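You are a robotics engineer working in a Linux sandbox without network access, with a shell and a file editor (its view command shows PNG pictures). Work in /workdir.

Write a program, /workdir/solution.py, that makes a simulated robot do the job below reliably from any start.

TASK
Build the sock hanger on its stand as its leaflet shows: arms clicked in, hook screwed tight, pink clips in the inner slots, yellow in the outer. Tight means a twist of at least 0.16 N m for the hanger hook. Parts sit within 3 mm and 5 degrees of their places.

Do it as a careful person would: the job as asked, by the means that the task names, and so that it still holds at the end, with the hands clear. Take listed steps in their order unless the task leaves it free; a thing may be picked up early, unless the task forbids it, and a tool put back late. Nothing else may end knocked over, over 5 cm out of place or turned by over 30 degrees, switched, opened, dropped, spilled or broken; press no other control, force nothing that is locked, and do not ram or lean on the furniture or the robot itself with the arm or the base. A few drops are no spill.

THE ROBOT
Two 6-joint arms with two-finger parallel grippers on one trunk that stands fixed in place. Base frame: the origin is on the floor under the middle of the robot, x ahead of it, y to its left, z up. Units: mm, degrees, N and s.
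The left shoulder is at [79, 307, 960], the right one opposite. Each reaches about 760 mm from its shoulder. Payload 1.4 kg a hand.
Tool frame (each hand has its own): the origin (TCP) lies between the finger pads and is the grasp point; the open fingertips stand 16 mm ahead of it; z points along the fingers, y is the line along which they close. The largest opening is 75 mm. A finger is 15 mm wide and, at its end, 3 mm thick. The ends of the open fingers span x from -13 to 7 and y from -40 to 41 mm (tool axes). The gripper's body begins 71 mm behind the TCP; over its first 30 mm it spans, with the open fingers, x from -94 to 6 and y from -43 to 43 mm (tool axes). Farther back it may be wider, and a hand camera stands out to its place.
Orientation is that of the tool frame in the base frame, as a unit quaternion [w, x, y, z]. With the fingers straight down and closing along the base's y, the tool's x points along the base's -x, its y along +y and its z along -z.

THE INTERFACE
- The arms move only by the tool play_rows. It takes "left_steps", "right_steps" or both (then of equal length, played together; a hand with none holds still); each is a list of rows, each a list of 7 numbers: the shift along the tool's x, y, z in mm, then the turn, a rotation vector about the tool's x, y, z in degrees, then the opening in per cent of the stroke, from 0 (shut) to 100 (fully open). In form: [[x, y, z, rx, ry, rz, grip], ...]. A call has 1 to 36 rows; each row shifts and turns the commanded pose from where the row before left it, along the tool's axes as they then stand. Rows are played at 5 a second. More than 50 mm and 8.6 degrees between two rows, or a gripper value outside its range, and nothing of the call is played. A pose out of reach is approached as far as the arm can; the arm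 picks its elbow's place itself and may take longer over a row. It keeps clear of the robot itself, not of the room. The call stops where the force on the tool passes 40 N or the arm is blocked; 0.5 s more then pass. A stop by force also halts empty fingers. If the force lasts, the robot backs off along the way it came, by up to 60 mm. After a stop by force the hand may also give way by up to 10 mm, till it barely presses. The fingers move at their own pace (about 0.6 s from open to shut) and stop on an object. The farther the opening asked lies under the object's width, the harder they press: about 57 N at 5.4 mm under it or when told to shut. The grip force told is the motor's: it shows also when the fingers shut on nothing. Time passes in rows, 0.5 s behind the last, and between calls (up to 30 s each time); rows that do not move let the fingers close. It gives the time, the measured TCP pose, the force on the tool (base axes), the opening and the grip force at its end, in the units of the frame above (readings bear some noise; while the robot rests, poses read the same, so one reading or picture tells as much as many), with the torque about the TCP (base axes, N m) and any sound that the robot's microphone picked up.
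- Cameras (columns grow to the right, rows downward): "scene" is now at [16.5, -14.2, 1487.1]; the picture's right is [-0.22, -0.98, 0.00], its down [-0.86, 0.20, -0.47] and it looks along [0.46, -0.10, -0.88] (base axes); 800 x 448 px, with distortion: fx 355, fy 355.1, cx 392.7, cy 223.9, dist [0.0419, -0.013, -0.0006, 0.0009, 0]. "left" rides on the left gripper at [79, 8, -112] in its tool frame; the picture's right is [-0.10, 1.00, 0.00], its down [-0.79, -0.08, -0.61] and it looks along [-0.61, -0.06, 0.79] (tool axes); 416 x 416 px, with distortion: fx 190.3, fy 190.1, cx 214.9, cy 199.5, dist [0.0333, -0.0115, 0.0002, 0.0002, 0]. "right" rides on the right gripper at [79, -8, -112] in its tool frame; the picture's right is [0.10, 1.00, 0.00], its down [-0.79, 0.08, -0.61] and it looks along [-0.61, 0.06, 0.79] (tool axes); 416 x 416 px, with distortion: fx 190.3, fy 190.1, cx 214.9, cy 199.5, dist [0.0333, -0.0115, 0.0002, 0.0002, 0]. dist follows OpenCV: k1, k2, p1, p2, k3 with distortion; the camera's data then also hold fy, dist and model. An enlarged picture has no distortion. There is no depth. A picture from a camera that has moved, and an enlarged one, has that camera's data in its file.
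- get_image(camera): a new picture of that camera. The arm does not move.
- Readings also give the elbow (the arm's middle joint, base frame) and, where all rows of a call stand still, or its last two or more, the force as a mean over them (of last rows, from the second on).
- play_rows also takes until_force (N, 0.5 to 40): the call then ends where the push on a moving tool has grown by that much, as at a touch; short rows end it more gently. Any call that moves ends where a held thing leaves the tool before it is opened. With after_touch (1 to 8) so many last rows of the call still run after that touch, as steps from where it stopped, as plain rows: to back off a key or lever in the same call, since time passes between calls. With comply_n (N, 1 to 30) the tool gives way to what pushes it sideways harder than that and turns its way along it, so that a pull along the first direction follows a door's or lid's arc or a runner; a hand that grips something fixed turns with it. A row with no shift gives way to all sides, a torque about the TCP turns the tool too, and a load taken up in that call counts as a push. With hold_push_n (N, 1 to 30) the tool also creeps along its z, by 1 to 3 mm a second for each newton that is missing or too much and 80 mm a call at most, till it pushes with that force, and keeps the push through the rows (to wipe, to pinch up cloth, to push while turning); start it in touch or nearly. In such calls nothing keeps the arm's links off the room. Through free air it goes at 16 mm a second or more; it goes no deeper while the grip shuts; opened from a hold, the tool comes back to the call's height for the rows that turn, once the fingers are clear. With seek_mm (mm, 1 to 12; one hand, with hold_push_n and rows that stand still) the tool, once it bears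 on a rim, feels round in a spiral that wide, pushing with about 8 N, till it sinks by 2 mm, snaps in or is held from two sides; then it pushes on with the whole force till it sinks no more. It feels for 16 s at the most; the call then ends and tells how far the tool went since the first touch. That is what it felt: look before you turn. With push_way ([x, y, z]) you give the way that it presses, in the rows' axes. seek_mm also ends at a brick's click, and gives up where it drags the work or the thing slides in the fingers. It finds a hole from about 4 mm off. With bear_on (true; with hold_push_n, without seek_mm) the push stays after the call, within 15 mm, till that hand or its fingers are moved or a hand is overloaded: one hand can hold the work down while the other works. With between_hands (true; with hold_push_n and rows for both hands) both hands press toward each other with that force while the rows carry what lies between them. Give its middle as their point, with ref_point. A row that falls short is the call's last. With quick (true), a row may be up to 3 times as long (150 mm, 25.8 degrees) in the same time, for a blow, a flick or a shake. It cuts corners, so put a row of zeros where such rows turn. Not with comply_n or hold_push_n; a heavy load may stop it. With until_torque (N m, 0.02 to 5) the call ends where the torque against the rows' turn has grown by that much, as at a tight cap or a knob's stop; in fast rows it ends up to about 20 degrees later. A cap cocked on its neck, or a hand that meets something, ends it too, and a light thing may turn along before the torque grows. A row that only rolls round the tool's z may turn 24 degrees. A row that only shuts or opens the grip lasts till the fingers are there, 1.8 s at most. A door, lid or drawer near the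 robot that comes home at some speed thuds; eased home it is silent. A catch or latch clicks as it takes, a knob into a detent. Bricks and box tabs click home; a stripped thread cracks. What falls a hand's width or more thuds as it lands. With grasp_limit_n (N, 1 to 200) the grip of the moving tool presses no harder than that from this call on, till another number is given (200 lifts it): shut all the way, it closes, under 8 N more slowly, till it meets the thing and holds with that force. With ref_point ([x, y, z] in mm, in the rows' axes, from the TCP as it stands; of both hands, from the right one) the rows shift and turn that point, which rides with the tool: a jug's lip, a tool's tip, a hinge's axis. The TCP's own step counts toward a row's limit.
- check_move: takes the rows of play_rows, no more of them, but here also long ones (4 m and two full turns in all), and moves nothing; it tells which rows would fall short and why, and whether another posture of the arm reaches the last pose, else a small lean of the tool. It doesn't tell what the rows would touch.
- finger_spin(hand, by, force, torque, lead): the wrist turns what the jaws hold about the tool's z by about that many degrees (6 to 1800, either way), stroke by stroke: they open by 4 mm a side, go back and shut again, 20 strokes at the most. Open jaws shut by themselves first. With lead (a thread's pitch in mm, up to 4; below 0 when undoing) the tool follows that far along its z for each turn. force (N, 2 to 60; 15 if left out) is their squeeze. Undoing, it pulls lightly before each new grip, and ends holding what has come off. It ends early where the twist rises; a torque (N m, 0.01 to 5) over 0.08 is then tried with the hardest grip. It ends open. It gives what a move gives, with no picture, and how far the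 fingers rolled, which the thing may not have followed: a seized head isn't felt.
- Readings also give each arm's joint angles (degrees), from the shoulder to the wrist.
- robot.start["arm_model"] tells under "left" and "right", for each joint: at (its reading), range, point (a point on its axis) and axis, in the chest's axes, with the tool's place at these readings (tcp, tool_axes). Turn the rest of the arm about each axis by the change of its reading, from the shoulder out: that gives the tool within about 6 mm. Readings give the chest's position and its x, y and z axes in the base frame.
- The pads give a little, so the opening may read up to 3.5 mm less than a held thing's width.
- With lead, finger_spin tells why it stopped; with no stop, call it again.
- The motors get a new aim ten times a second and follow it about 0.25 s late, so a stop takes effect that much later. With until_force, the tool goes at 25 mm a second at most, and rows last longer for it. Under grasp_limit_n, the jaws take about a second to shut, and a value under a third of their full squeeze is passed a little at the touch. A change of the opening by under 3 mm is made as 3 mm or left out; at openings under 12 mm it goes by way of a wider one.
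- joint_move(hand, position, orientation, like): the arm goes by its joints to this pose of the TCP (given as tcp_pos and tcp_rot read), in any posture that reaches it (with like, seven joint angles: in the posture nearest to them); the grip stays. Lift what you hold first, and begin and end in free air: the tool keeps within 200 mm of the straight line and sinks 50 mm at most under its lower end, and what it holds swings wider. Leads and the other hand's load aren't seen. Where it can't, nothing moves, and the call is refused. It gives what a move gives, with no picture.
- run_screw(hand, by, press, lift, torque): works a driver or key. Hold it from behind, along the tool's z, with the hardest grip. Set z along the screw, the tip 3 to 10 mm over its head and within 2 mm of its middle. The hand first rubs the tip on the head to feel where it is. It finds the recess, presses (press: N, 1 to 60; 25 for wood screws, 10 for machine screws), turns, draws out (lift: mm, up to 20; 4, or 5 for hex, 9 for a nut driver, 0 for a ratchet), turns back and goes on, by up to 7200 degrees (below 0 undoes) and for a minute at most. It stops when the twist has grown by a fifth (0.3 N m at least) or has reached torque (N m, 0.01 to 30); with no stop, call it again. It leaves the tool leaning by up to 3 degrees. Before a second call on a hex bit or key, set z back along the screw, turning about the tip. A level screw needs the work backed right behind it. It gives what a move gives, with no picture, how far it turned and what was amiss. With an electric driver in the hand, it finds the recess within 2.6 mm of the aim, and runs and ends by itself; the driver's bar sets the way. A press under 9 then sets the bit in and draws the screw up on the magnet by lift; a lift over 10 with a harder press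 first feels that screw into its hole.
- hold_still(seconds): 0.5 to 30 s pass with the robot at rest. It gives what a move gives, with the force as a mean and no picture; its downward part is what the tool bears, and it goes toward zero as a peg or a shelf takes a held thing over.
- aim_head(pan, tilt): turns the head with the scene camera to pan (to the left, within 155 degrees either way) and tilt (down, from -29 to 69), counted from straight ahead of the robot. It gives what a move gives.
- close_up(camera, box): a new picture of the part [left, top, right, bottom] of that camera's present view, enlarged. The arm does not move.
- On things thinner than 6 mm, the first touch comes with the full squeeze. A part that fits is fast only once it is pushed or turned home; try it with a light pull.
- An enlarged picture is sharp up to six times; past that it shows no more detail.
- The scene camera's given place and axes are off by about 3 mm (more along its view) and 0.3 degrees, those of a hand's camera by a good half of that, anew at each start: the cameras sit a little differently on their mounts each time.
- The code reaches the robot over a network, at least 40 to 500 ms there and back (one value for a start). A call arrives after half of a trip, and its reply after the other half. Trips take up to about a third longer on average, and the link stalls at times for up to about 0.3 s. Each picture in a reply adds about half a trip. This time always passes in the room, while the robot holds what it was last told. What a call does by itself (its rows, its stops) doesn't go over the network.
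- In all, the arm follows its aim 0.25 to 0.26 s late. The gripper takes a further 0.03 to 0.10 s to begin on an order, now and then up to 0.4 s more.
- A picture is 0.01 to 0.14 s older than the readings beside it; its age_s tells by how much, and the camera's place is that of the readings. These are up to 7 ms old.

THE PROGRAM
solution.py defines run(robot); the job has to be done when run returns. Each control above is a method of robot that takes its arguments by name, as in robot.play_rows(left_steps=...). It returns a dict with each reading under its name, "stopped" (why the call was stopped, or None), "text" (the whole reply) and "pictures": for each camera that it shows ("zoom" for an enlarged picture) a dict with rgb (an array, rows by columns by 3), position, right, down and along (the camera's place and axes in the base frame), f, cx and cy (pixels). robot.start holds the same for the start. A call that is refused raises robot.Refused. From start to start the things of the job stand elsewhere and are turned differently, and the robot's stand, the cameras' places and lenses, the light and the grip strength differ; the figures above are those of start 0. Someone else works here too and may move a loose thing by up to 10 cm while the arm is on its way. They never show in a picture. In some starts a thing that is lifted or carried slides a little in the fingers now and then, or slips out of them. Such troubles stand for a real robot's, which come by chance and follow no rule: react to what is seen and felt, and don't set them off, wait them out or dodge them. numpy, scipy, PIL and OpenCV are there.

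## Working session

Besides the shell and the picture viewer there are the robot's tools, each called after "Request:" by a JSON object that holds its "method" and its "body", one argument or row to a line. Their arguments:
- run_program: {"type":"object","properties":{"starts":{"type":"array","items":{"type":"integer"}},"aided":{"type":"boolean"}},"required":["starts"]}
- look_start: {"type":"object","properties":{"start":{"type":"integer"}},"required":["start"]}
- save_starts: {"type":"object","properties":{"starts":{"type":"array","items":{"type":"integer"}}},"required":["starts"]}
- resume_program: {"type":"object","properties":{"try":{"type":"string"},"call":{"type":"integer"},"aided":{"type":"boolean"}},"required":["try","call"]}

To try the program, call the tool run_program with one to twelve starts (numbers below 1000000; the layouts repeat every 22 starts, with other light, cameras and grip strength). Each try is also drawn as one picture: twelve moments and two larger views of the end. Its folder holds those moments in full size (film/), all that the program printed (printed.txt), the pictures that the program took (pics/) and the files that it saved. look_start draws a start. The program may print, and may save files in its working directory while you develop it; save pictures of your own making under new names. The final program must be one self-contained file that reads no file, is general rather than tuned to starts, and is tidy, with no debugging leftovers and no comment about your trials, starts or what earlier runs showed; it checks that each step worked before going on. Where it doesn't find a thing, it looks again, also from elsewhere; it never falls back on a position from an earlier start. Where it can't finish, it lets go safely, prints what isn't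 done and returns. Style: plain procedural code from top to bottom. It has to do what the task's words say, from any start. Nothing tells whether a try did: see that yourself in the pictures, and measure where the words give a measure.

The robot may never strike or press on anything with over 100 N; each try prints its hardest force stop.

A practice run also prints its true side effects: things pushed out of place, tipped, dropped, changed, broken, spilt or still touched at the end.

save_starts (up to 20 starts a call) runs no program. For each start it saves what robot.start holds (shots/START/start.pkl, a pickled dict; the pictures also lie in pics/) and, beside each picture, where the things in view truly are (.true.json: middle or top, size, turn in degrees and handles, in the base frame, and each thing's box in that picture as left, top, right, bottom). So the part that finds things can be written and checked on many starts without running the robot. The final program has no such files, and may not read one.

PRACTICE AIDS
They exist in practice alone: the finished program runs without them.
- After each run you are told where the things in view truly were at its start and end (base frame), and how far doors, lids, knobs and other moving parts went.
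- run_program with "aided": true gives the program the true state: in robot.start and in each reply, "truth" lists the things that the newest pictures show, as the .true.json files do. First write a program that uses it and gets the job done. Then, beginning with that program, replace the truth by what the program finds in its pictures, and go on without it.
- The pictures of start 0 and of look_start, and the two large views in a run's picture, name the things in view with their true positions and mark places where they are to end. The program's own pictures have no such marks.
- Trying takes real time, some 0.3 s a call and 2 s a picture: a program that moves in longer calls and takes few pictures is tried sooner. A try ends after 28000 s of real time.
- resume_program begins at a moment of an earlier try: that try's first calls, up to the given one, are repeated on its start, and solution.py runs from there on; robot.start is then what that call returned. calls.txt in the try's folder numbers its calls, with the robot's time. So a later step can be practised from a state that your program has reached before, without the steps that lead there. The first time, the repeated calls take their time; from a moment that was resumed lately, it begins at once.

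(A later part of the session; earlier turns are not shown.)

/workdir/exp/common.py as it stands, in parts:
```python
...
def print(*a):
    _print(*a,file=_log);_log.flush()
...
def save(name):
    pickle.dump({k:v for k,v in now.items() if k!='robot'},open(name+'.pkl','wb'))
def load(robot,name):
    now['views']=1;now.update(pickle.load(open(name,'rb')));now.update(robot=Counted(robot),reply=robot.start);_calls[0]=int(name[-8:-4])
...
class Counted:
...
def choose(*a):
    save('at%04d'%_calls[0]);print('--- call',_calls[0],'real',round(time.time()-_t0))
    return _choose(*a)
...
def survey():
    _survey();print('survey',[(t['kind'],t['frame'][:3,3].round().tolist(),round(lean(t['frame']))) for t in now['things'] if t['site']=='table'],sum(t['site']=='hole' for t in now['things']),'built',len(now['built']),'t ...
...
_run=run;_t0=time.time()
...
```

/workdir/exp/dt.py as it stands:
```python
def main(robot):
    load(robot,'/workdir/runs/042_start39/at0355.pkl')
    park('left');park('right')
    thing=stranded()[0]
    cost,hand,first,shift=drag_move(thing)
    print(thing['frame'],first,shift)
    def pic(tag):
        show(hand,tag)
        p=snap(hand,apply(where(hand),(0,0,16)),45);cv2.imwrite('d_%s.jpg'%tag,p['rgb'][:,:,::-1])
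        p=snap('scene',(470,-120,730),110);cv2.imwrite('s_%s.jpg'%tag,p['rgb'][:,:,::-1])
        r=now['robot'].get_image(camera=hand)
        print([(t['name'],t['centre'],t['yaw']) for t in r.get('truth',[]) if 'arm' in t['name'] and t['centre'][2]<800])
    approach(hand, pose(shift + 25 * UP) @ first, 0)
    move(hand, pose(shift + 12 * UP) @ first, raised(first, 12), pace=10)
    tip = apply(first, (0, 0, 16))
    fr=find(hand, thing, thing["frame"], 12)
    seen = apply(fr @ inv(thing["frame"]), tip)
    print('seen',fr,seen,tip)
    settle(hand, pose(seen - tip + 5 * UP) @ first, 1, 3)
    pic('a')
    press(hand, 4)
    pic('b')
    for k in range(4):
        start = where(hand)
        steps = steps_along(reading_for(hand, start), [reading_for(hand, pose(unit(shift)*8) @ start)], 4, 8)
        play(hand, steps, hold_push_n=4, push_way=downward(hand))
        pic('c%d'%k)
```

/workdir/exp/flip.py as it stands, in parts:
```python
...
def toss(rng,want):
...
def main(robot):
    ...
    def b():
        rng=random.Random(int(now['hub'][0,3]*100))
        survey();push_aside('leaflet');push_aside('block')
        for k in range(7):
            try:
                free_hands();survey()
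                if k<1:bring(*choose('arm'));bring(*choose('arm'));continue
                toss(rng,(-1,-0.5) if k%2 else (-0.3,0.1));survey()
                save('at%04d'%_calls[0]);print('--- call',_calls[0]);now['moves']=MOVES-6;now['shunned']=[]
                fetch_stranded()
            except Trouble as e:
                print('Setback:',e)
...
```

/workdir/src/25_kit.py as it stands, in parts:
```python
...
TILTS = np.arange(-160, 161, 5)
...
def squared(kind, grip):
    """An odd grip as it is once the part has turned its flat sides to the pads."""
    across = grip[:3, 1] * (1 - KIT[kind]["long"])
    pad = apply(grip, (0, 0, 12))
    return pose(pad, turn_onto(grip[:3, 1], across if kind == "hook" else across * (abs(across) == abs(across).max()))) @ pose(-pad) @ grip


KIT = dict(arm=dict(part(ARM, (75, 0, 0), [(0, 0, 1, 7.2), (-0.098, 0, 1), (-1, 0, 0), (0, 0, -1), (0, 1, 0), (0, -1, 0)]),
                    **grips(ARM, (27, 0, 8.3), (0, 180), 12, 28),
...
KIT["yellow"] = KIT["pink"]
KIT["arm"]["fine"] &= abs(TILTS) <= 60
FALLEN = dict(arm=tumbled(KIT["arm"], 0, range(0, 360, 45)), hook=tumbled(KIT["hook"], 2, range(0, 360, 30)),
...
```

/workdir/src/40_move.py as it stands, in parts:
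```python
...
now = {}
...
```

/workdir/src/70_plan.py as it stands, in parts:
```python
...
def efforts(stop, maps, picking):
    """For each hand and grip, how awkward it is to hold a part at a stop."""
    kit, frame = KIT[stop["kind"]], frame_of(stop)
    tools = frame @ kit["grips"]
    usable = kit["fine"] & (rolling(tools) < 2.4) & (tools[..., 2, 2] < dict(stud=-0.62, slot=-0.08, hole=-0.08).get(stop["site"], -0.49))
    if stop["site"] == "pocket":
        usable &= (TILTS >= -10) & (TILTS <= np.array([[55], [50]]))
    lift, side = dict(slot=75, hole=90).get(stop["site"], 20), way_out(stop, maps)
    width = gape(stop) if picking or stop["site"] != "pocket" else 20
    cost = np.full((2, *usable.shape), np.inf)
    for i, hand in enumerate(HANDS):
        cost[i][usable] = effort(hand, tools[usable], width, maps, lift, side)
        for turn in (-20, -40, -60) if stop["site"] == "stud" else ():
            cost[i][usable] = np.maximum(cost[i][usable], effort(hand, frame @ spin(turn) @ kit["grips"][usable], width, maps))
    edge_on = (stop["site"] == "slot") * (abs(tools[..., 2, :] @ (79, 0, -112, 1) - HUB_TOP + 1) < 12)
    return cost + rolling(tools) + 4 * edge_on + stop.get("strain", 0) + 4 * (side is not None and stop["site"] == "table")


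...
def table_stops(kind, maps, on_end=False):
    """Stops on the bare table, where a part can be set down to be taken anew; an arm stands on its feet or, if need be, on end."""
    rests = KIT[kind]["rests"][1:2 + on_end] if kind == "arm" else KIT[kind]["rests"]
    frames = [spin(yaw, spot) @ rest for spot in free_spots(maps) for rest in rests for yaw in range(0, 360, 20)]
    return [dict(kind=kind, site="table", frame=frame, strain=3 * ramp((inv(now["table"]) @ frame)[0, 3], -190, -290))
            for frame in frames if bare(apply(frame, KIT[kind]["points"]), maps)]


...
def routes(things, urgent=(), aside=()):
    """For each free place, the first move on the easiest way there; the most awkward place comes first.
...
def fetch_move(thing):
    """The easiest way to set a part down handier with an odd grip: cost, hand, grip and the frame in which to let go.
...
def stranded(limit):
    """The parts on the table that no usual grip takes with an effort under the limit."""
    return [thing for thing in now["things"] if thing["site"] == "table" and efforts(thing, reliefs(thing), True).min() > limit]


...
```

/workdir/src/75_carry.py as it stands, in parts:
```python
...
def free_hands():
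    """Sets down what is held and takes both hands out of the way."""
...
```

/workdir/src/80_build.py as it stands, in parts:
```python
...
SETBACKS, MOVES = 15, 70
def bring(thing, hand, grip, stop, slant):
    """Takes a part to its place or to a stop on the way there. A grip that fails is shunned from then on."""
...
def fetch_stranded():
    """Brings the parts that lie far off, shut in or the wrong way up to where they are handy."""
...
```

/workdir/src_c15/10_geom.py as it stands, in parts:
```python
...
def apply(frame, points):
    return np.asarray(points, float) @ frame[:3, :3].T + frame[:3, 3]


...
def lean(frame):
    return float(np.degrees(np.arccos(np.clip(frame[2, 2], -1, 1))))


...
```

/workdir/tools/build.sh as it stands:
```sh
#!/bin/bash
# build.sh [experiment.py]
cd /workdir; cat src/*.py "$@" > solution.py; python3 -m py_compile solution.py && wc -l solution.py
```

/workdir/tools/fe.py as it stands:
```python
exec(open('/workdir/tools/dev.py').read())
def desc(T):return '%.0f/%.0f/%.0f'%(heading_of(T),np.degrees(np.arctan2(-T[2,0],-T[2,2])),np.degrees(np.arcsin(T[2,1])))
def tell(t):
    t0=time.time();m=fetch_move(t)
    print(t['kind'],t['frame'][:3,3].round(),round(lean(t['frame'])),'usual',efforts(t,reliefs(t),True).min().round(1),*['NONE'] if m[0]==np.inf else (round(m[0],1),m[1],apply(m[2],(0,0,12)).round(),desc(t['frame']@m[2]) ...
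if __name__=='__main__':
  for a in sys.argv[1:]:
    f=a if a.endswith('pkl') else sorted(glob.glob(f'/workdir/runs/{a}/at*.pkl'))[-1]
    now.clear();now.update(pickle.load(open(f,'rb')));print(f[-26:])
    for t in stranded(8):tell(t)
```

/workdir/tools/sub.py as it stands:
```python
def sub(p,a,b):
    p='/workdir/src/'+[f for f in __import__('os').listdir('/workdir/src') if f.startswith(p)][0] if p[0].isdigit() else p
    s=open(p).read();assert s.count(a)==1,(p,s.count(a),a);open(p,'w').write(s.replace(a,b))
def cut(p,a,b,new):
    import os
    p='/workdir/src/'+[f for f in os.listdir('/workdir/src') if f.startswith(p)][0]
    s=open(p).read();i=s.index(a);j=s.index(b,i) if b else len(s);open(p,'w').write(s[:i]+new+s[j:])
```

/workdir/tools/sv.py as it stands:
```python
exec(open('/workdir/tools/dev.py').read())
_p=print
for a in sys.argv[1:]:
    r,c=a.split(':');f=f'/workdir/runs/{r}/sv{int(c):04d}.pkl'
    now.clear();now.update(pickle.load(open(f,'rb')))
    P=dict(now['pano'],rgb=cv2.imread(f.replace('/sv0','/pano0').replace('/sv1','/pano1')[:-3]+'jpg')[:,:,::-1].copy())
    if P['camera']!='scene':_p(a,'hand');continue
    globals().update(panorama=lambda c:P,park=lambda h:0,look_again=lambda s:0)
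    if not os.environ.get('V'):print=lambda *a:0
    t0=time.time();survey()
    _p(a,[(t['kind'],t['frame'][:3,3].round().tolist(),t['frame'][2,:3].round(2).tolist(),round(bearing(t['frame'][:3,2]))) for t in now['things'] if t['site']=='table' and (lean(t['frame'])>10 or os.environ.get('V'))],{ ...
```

View /tmp/a.png

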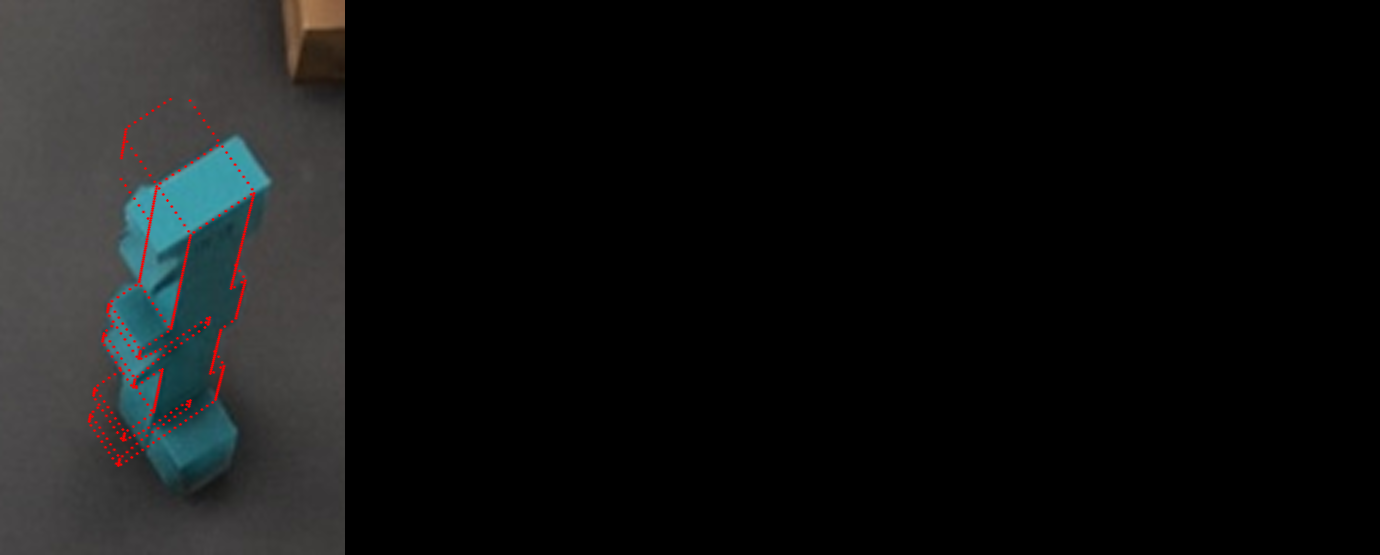

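```bash
cd /workdir; python3 - <<'EOF'
import sys;sys.path.insert(0,'/workdir/tools')
from sub import *
sub('25','(-1, 0, 0), (0, 0, -1)','(-1, 0, 0), (1, 0, 0), (0, 0, -1)')
sub('70','[1:2 + on_end]','[1:4 if on_end else 2]')
EOF
for a in 051_start54:292 051_start56:509 051_start62:402 051_start55:1117; do V=1 python3 tools/sv.py $a | grep "lying scene arm\|^051" | grep -v " 0.0$" | cut -c1-120; done
```

```text
   lying scene arm [410 299] 0.48 0.87 [239. -58. 705.] [1. 0. 0.]
   lying scene arm [364 140] 0.46 0.85 [651. 114. 738.] [-0.    0.01  1.  ]
   lying scene arm [319 193] 0.44 0.88 [533. 196. 737.] [-0.    0.01  1.  ]
   lying scene arm [340 260] 0.44 0.85 [434. -27. 733.] [-0.1  -0.01  1.  ]
   lying scene arm [302 213] 0.44 0.91 [493. 223. 738.] [-0.  0.  1.]
051_start54:292 [('arm', [239.0, -58.0, 705.0], [1.0, 0.0, 0.0], 32), ('arm', [651.0, 114.0, 738.0], [-0.0, 0.01, 1.0], 
   lying scene arm [269 205] 0.49 0.96 [547. 239. 738.] [-0.01 -0.01  1.  ]
   lying scene arm [319 183] 0.49 0.86 [593. 155. 738.] [-0.01 -0.    1.  ]
   lying scene arm [304 209] 0.47 0.89 [389. 106. 705.] [ 1.   -0.01  0.  ]
   lying scene arm [571 204] 0.46 0.92 [ 571. -362.  733.] [-0.11  0.01  0.99]
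   lying scene arm [305  92] 0.46 0.75 [601. 156. 728.] [ 0.01 -0.01 -1.  ]
051_start56:509 [('arm', [547.0, 239.0, 738.0], [-0.01, -0.01, 1.0], -125), ('arm', [593.0, 155.0, 738.0], [-0.01, -0.0,
   lying scene arm [436 224] 0.49 0.95 [ 336. -121.  705.] [ 1. -0.  0.]
   lying scene arm [332 241] 0.47 0.88 [442. 142. 729.] [-0. -0. -1.]
   lying scene arm [256 235] 0.44 0.85 [347. 267. 736.] [0. 0. 1.]
   lying scene arm [320 145] 0.43 0.86 [584. 244. 737.] [0. 0. 1.]
   lying scene arm [313 179] 0.43 0.88 [489. 253. 737.] [0.01 0.01 1.  ]
051_start62:402 [('arm', [336.0, -121.0, 705.0], [1.0, -0.0, 0.0], 176), ('arm', [442.0, 142.0, 729.0], [-0.0, -0.0, -1.
   lying scene arm [466 253] 0.49 0.94 [ 444. -221.  734.] [-0.11 -0.    0.99]
   lying scene arm [381 199] 0.45 0.89 [454.   4. 733.] [-0.1   0.01  1.  ]
   lying scene arm [303 222] 0.43 0.93 [445.  28. 738.] [-0.01 -0.01  1.  ]
051_start55:1117 [('arm', [444.0, -221.0, 734.0], [-0.11, -0.0, 0.99], 164), ('arm', [454.0, 4.0, 733.0], [-0.1, 0.01, 1
```

```bash
cd /workdir; cat > tools/fe2.py <<'EOF'
exec(open('/workdir/tools/fe.py').read().split("if __name__")[0])
seen=set()
for f in sorted(glob.glob(sys.argv[1])):
    now.clear();now.update(pickle.load(open(f,'rb')));now['shunned']=[]
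    for t in stranded(8):
        key=(f[-22:-10],*(t['frame'][:3,3]//25))
        if t['kind']!='arm' or key in seen:continue
        seen.add(key);t0=time.time();m=fetch_move(t)
        out=[f[-18:-4],t['frame'][:3,3].round(),round(lean(t['frame']))]
        if m[0]<np.inf:
            out+=[round(m[0],1),m[1],round(apply(m[2],(0,0,12))[0]),desc(t['frame']@m[2]),'->',m[3][:3,3].round(),m[3][2,0].round(1),desc(m[3]@squared('arm',m[2])),round(time.time()-t0)]
            old=t['frame'];t['frame']=m[3];now['log']=[];r=routes([t]);t['frame']=old
            out+=['|',now['log'],*([r[0][2],desc(m[3]@r[0][3]),r[0][4]['site']] if r else [])]
        print(*out,flush=True)
EOF
(python3 tools/fe2.py 'runs/051_start5*/at*.pkl' > /tmp/f1.txt &  python3 tools/fe2.py 'runs/051_start[46]*/at*.pkl' > /tmp/f2.txt; wait) ; cat /tmp/f1.txt /tmp/f2.txt
```

```text
start54/at0110 [692.  87. 737.] 0 7.3 left 21 75/0/-30 -> [455.  20. 733.] -0.1 0/11/0 3 | [8.8, 0.1, 0.0, 0.0, 1.5, 8.8] left 0/31/0 table
start54/at0437 [698. 263. 733.] 6 2.6 left 56 51/36/-15 -> [617. 195. 733.] -0.1 -60/33/-0 2 | [0.1, 7.0] left -60/31/0 table
start54/at0437 [240.  17. 712.] 103 16.6 right 133 115/48/-0 -> [440.  40. 705.] 1.0 50/23/0 3 | [17.3, 7.2] right 140/-40/-0 table
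start54/at0653 [794. 173. 729.] 179 28.1 left 100 -4/48/0 -> [520. 220. 705.] 1.0 -100/-42/-0 2 | [inf, inf]
start55/at0061 [608. 276. 733.] 5 1.1 left 21 -97/0/15 -> [457.  25. 733.] -0.1 -120/-1/0 2 | [13.2, 15.2, 3.9, 0.0, 6.7, 6.3] right 60/31/0 table
start55/at0165 [ 498. -106.  729.] 90 16.0 right 131 20/36/0 -> [420.  40. 705.] 1.0 150/-55/-0 4 | [11.9] left 60/-40/-0 pocket
start55/at0295 [562. -61. 730.] 90 16.9 right 131 44/24/0 -> [420. -20. 705.] 1.0 -70/-67/-0 3 | [12.2] left -160/-40/-0 pocket
start55/at0396 [428.  32. 729.] 179 15.8 left 21 -134/24/-0 -> [420.  60. 856.] -1.0 80/-65/0 2 | [8.2] right 80/60/0 table
start55/at0612 [250. -44. 728.] 90 16.5 right 118 -13/-24/0 -> [420. -20. 705.] 1.0 50/65/0 4 | [4.3] right 140/-40/-0 pocket
start55/at0612 [436. 165. 731.] 5 0.2 left 100 -38/24/-0 -> [523. 348. 733.] -0.1 -40/23/0 2 | [7.0] left -40/19/0 table
start55/at0612 [470. 113. 729.] 179 21.4 left 100 -37/36/-0 -> [420.  60. 705.] 1.0 60/-55/-0 2 | [inf]
start55/at0830 [ 549. -139.  730.] 179 20.9 right 21 -0/-0/0 -> [460. 120. 856.] -1.0 100/89/0 2 | [7.5] left -80/60/0 table
start55/at0982 [471.  -5. 732.] 90 17.1 right 56 89/48/0 -> [420. -60. 856.] -1.0 -70/-42/-0 5 | [7.3] left -160/-45/0 table
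start55/at0982 [386. 151. 738.] 8 4.3 left 21 -81/12/-30 -> [523. 348. 733.] -0.1 -40/14/0 2 | [7.0] left -40/19/0 table
start56/at0096 [663.  25. 739.] 1 1.9 right 100 29/24/-0 -> [470.  -6. 733.] -0.1 -20/29/0 2 | [8.1, 0.2, 0.0, 0.0, 0.5, 8.1] left -20/31/0 table
start56/at0194 [567. 240. 729.] 179 17.1 left 40 -71/36/0 -> [380.   0. 856.] -1.0 60/-54/-0 2 | [13.2, 10.3] right 60/50/0 table
start56/at0490 [602. 156. 728.] 179 16.1 left 40 -8/36/0 -> [440.  40. 856.] -1.0 80/-54/0 2 | [18.6, 14.1] right 80/60/0 table
start56/at0490 [405. 184. 714.] 90 18.3 left 119 56/24/-0 -> [440.  40. 705.] 1.0 -130/-42/-0 5 | [17.7, 5.2] right 140/-40/-0 table
start56/at0673 [401. 113. 714.] 90 7.3 left 102 80/-36/-30 -> [677. 192. 733.] -0.1 -40/28/-0 4 | [9.2, 0.2] left -40/41/0 table
start56/at0806 [348.   9. 729.] 90 24.3 left 118 74/-12/15 -> [580. 280. 705.] 1.0 10/76/0 2 | [23.9, 6.8] left 100/-40/-0 table
start58/at0166 [309.  26. 729.] 180 15.0 left 21 -114/36/-0 -> [320. -60. 856.] -1.0 60/-54/0 2 | [8.3, 9.2] right 60/50/0 table
start58/at0382 [393. -45. 729.] 90 18.5 left 40 -132/36/15 -> [360.  40. 856.] -1.0 70/-56/0 4 | [9.9, 10.0] left -20/50/0 table
start58/at0382 [571. 239. 728.] 180 16.3 left 100 -26/48/0 -> [340. 260. 705.] 1.0 -100/-42/-0 2 | [inf, inf]
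start58/at0607 [452. 414. 733.] 6 0.0 left 100 -84/-0/-0 -> [323. 212. 733.] -0.1 40/0/0 2 | [7.0, 7.0] left 40/19/0 table
start58/at0607 [481. 152. 729.] 180 17.0 left 40 -4/36/0 -> [340.   0. 856.] -1.0 60/-54/-0 2 | [7.8, 8.7] right 60/60/0 table
start58/at0763 [396. -73. 729.] 179 15.0 left 21 -87/36/-0 -> [420. 200. 856.] -1.0 100/-54/-0 2 | [7.5, 8.7] right 100/60/0 table
start58/at0983 [329. -56. 730.] 180 16.0 right 21 -34/-12/0 -> [440. 220. 856.] -1.0 100/78/0 2 | [7.0, 6.4] left 100/-60/0 table
start58/at0983 [592. 205. 730.] 179 18.8 left 100 52/36/0 -> [300. 260. 705.] 1.0 -100/-54/0 2 | [inf, inf]
start58/at1203 [381. -15. 729.] 90 19.1 left 56 -138/36/-0 -> [440. 220. 856.] -1.0 90/-54/0 3 | [7.6, 7.6] left 0/60/0 table
start58/at1203 [406.  68. 729.] 90 23.2 left 56 27/-12/15 -> [440. 220. 856.] -1.0 -50/75/0 3 | [7.7, 7.8] right 40/60/0 table
start49/at0094 [604. 285. 737.] 0 1.2 left 40 -81/0/15 -> [417. -32. 733.] -0.1 -140/-5/0 3 | [16.0, 10.6, 0.2, 0.0, 8.0, 8.5] left -140/14/0 table
start49/at0180 [496.  67. 729.] 179 16.9 left 100 23/48/-0 -> [400.  40. 705.] 1.0 60/-42/0 2 | [5.0, 23.9] left -120/-40/-0 table
start49/at0309 [473.  35. 728.] 179 15.3 right 21 87/48/-0 -> [420.  80. 856.] -1.0 -60/-43/-0 2 | [8.6, 18.1] left -60/60/0 table
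start49/at0432 [428.  78. 728.] 179 15.0 left 21 -75/36/0 -> [420.  80. 856.] -1.0 80/-54/-0 2 | [8.7, 23.5] right 80/50/0 table
start49/at1116 [567.  37. 729.] 179 27.1 left 56 24/48/-0 -> [420. 300. 705.] 1.0 -100/-42/0 2 | [4.3, 23.1] left 80/-40/-0 table
start49/at1893 [362.  37. 729.] 179 15.5 left 21 -73/36/0 -> [420. -40. 856.] -1.0 60/-54/-0 2 | [7.6, 15.3] right 60/60/0 table
start49/at1893 [417. 287. 729.] 180 15.9 left 21 41/-12/-0 -> [420.  20. 856.] -1.0 -80/78/-0 2 | [8.3, 17.3] right -80/-60/0 table
start49/at2671 [291.  -3. 730.] 90 17.5 right 118 -33/-24/0 -> [ 420. -100.  705.] 1.0 50/66/0 4 | [7.9, 11.9] right 140/-40/-0 pocket
start49/at2671 [489. 268. 729.] 179 15.8 left 21 13/24/-0 -> [480. 120. 856.] -1.0 80/-66/0 2 | [8.6, 16.9] right 80/60/0 table
start62/at0191 [326. -32. 729.] 180 14.7 left 21 -53/48/-0 -> [440.  60. 856.] -1.0 80/-42/0 2 | [7.5, 13.9] right 80/60/0 table
start62/at0384 [442. 142. 729.] 180 17.3 left 100 29/48/-0 -> [440. 260. 705.] 1.0 -100/-42/0 2 | [inf, inf]
start62/at0384 [ 342. -108.  737.] 90 8.6 left 42 19/36/-30 -> [417. -32. 733.] -0.1 -140/-19/-0 6 | [0.0, 10.4] left -140/44/0 pocket
start62/at0545 [396. -25. 730.] 179 33.8 left 100 -55/36/-0 -> [440. 260. 856.] -1.0 100/-54/0 2 | [11.5, 8.9] left -80/-35/0 table
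start62/at0545 [ 331. -127.  719.] 91 8.9 left 101 -161/-12/30 -> [490.  66. 733.] -0.1 20/47/-0 5 | [0.0, 13.4] left 20/31/0 table
start62/at0706 [354. -83. 749.] 89 8.6 right 42 -79/-36/-30 -> [455.  20. 733.] -0.1 0/19/-0 6 | [0.0, 15.2] left 0/31/0 table
start62/at0867 [534. 134. 729.] 179 18.2 left 100 34/36/-0 -> [460. 260. 705.] 1.0 -100/-54/0 2 | [inf, inf]
start62/at1032 [601.  47. 733.] 6 6.7 left 100 28/36/-15 -> [510. 234. 733.] -0.1 20/33/0 2 | [16.9, 7.4] left 20/29/0 table
start63/at0153 [ 403. -165.  729.] 179 15.9 right 21 48/48/-0 -> [ 380. -120.  856.] -1.0 -80/-42/0 2 | [7.5, 8.8] right 100/-40/0 pocket
start63/at0350 [349. -78. 729.] 179 14.7 left 21 -95/48/-0 -> [380. -40. 856.] -1.0 60/-42/-0 2 | [7.5, 11.3] right 60/60/0 table
start63/at0350 [478. -81. 729.] 179 17.8 right 40 100/24/0 -> [380. -60. 856.] -1.0 -80/-66/0 2 | [7.5, 11.3] left -80/60/0 table
start63/at0643 [484. -34. 729.] 179 16.9 right 21 63/48/0 -> [380.  20. 856.] -1.0 -60/-42/0 2 | [7.6, 15.4] left -60/60/0 table
start63/at0643 [403. 212. 738.] 1 0.5 right 100 92/36/0 -> [455.  40. 733.] -0.1 0/41/-0 3 | [0.0, 10.6] left 0/31/0 table
start63/at0643 [364. -27. 730.] 179 15.3 left 21 -139/36/-0 -> [380. -60. 856.] -1.0 60/-54/0 3 | [7.5, 11.2] right 60/60/0 table
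start63/at0643 [381. 133. 719.] 108 16.3 left 120 -71/24/-15 -> [400.   0. 705.] 1.0 50/-1/0 4 | [4.3, 20.6] right 140/-40/-0 table
start64/at0165 [431. -62. 730.] 179 17.6 left 100 15/36/0 -> [380. 300. 705.] 1.0 -120/-54/0 2 | [inf, inf]
start64/at0341 [383. 304. 728.] 179 15.1 left 21 26/36/0 -> [400. 300. 856.] -1.0 -100/-54/-0 2 | [8.6, 7.2] left 80/-40/0 table
start64/at0529 [459. 426. 729.] 179 17.7 left 21 -81/24/-0 -> [360.  60. 856.] -1.0 80/-66/0 2 | [8.5, 10.8] right 80/60/0 table
```

```bash
cd /workdir; python3 - <<'EOF'
import sys;sys.path.insert(0,'/workdir/tools')
from sub import *
sub('25','KIT["arm"]["fine"] &= abs(TILTS) <= 60','KIT["arm"]["fine"] &= (TILTS >= -40) & (TILTS <= np.array([[55], [50]]))')
sub('70','usable &= (TILTS >= -10) & (TILTS <= np.array([[55], [50]]))','usable &= TILTS >= -10')
s=open('exp/flip.py').read()
s=s[:s.index('        for k in range(7):')]+'''        for k in range(4):
            try:
                free_hands();survey()
                if k<1:bring(*choose('arm'));continue
                if not stranded(30):toss(rng,(-1,-0.5) if (k+int(now['hub'][0,3]))%2 else (-0.3,0.1));survey()
                save('at%04d'%_calls[0]);print('--- call',_calls[0]);now['moves']=MOVES-5;now['shunned']=[]
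                fetch_stranded()
                now['moves']=0
                if any(t['kind']=='arm' and lean(t['frame'])>30 for t in now['things']):
                    print('STANDING');m=choose('arm')
                    if m:bring(*m);print('BROUGHT')
            except Trouble as e:
                print('Setback:',e)
    build=b;_run(Counted(robot))
'''
open('exp/flip.py','w').write(s)
EOF
(python3 tools/fe2.py 'runs/051_start5[48]/at*.pkl' > /tmp/f1.txt &  python3 tools/fe2.py 'runs/051_start6[24]/at*.pkl' > /tmp/f2.txt; wait) ; cat /tmp/f1.txt /tmp/f2.txt | grep -v " -0.1 "; tools/build.sh exp/common.py exp/flip.py
```

```text
start54/at0437 [240.  17. 712.] 103 21.1 right 133 115/48/-0 -> [440.  40. 705.] 1.0 50/23/0 3 | [17.3, 7.2] right 140/-40/-0 table
start54/at0653 [794. 173. 729.] 179
start58/at0166 [309.  26. 729.] 180 15.2 left 21 -114/36/-0 -> [320. -60. 856.] -1.0 60/-54/0 2 | [8.3, 9.2] right 60/50/0 table
start58/at0382 [393. -45. 729.] 90 18.5 left 40 -132/36/15 -> [420. 240. 856.] -1.0 110/-56/0 3 | [7.5, 7.6] left 20/60/0 table
start58/at0382 [571. 239. 728.] 180 25.0 left 100 -26/48/0 -> [280.  60. 705.] 1.0 80/-42/-0 1 | [7.4, 19.1] left -100/-40/-0 table
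start58/at0607 [481. 152. 729.] 180 17.0 left 40 -4/36/0 -> [340.   0. 856.] -1.0 60/-54/-0 2 | [7.8, 8.7] right 60/60/0 table
start58/at0763 [396. -73. 729.] 179 15.0 left 21 -87/36/-0 -> [420. 200. 856.] -1.0 100/-54/-0 2 | [7.5, 8.7] right 100/60/0 table
start58/at0983 [329. -56. 730.] 180 16.0 right 21 -34/-12/0 -> [440. 220. 856.] -1.0 100/78/0 2 | [7.0, 6.4] left 100/-60/0 table
start58/at0983 [592. 205. 730.] 179 22.7 left 21 -88/36/-0 -> [320.  40. 856.] -1.0 60/-54/0 1 | [8.3, 8.3] right 60/50/0 table
start58/at1203 [381. -15. 729.] 90 19.1 left 56 -138/36/-0 -> [440. 220. 856.] -1.0 90/-54/0 3 | [7.6, 7.6] left 0/60/0 table
start58/at1203 [406.  68. 729.] 90 23.2 left 56 27/-12/15 -> [440. 220. 856.] -1.0 -50/75/0 3 | [7.7, 7.8] right 40/60/0 table
start62/at0191 [326. -32. 729.] 180 14.7 left 21 -53/48/-0 -> [440.  60. 856.] -1.0 80/-42/0 2 | [7.5, 13.9] right 80/60/0 table
start62/at0384 [442. 142. 729.] 180 21.7 left 40 -131/24/0 -> [460.  60. 856.] -1.0 80/-66/-0 2 | [16.1, 15.5] right 80/50/0 table
start62/at0545 [396. -25. 730.] 179 34.3 left 100 -55/36/-0 -> [380. 260. 856.] -1.0 100/-54/0 2 | [9.7, 7.1] left -80/-40/0 table
start62/at0867 [534. 134. 729.] 179 20.3 left 40 -126/24/0 -> [440.  60. 856.] -1.0 80/-66/-0 1 | [16.0, 15.4] right 80/50/0 table
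start64/at0165 [431. -62. 730.] 179 19.1 right 40 15/-12/0 -> [360. -60. 856.] -1.0 80/78/-0 2 | [8.0, 8.5] left -100/60/0 table
start64/at0341 [383. 304. 728.] 179 15.2 left 21 26/36/0 -> [360.  60. 856.] -1.0 80/-54/-0 2 | [8.5, 10.8] right 80/60/0 table
start64/at0529 [459. 426. 729.] 179 17.7 left 21 -81/24/-0 -> [360.  60. 856.] -1.0 80/-66/0 2 | [8.5, 10.8] right 80/60/0 table
2419 solution.py
```

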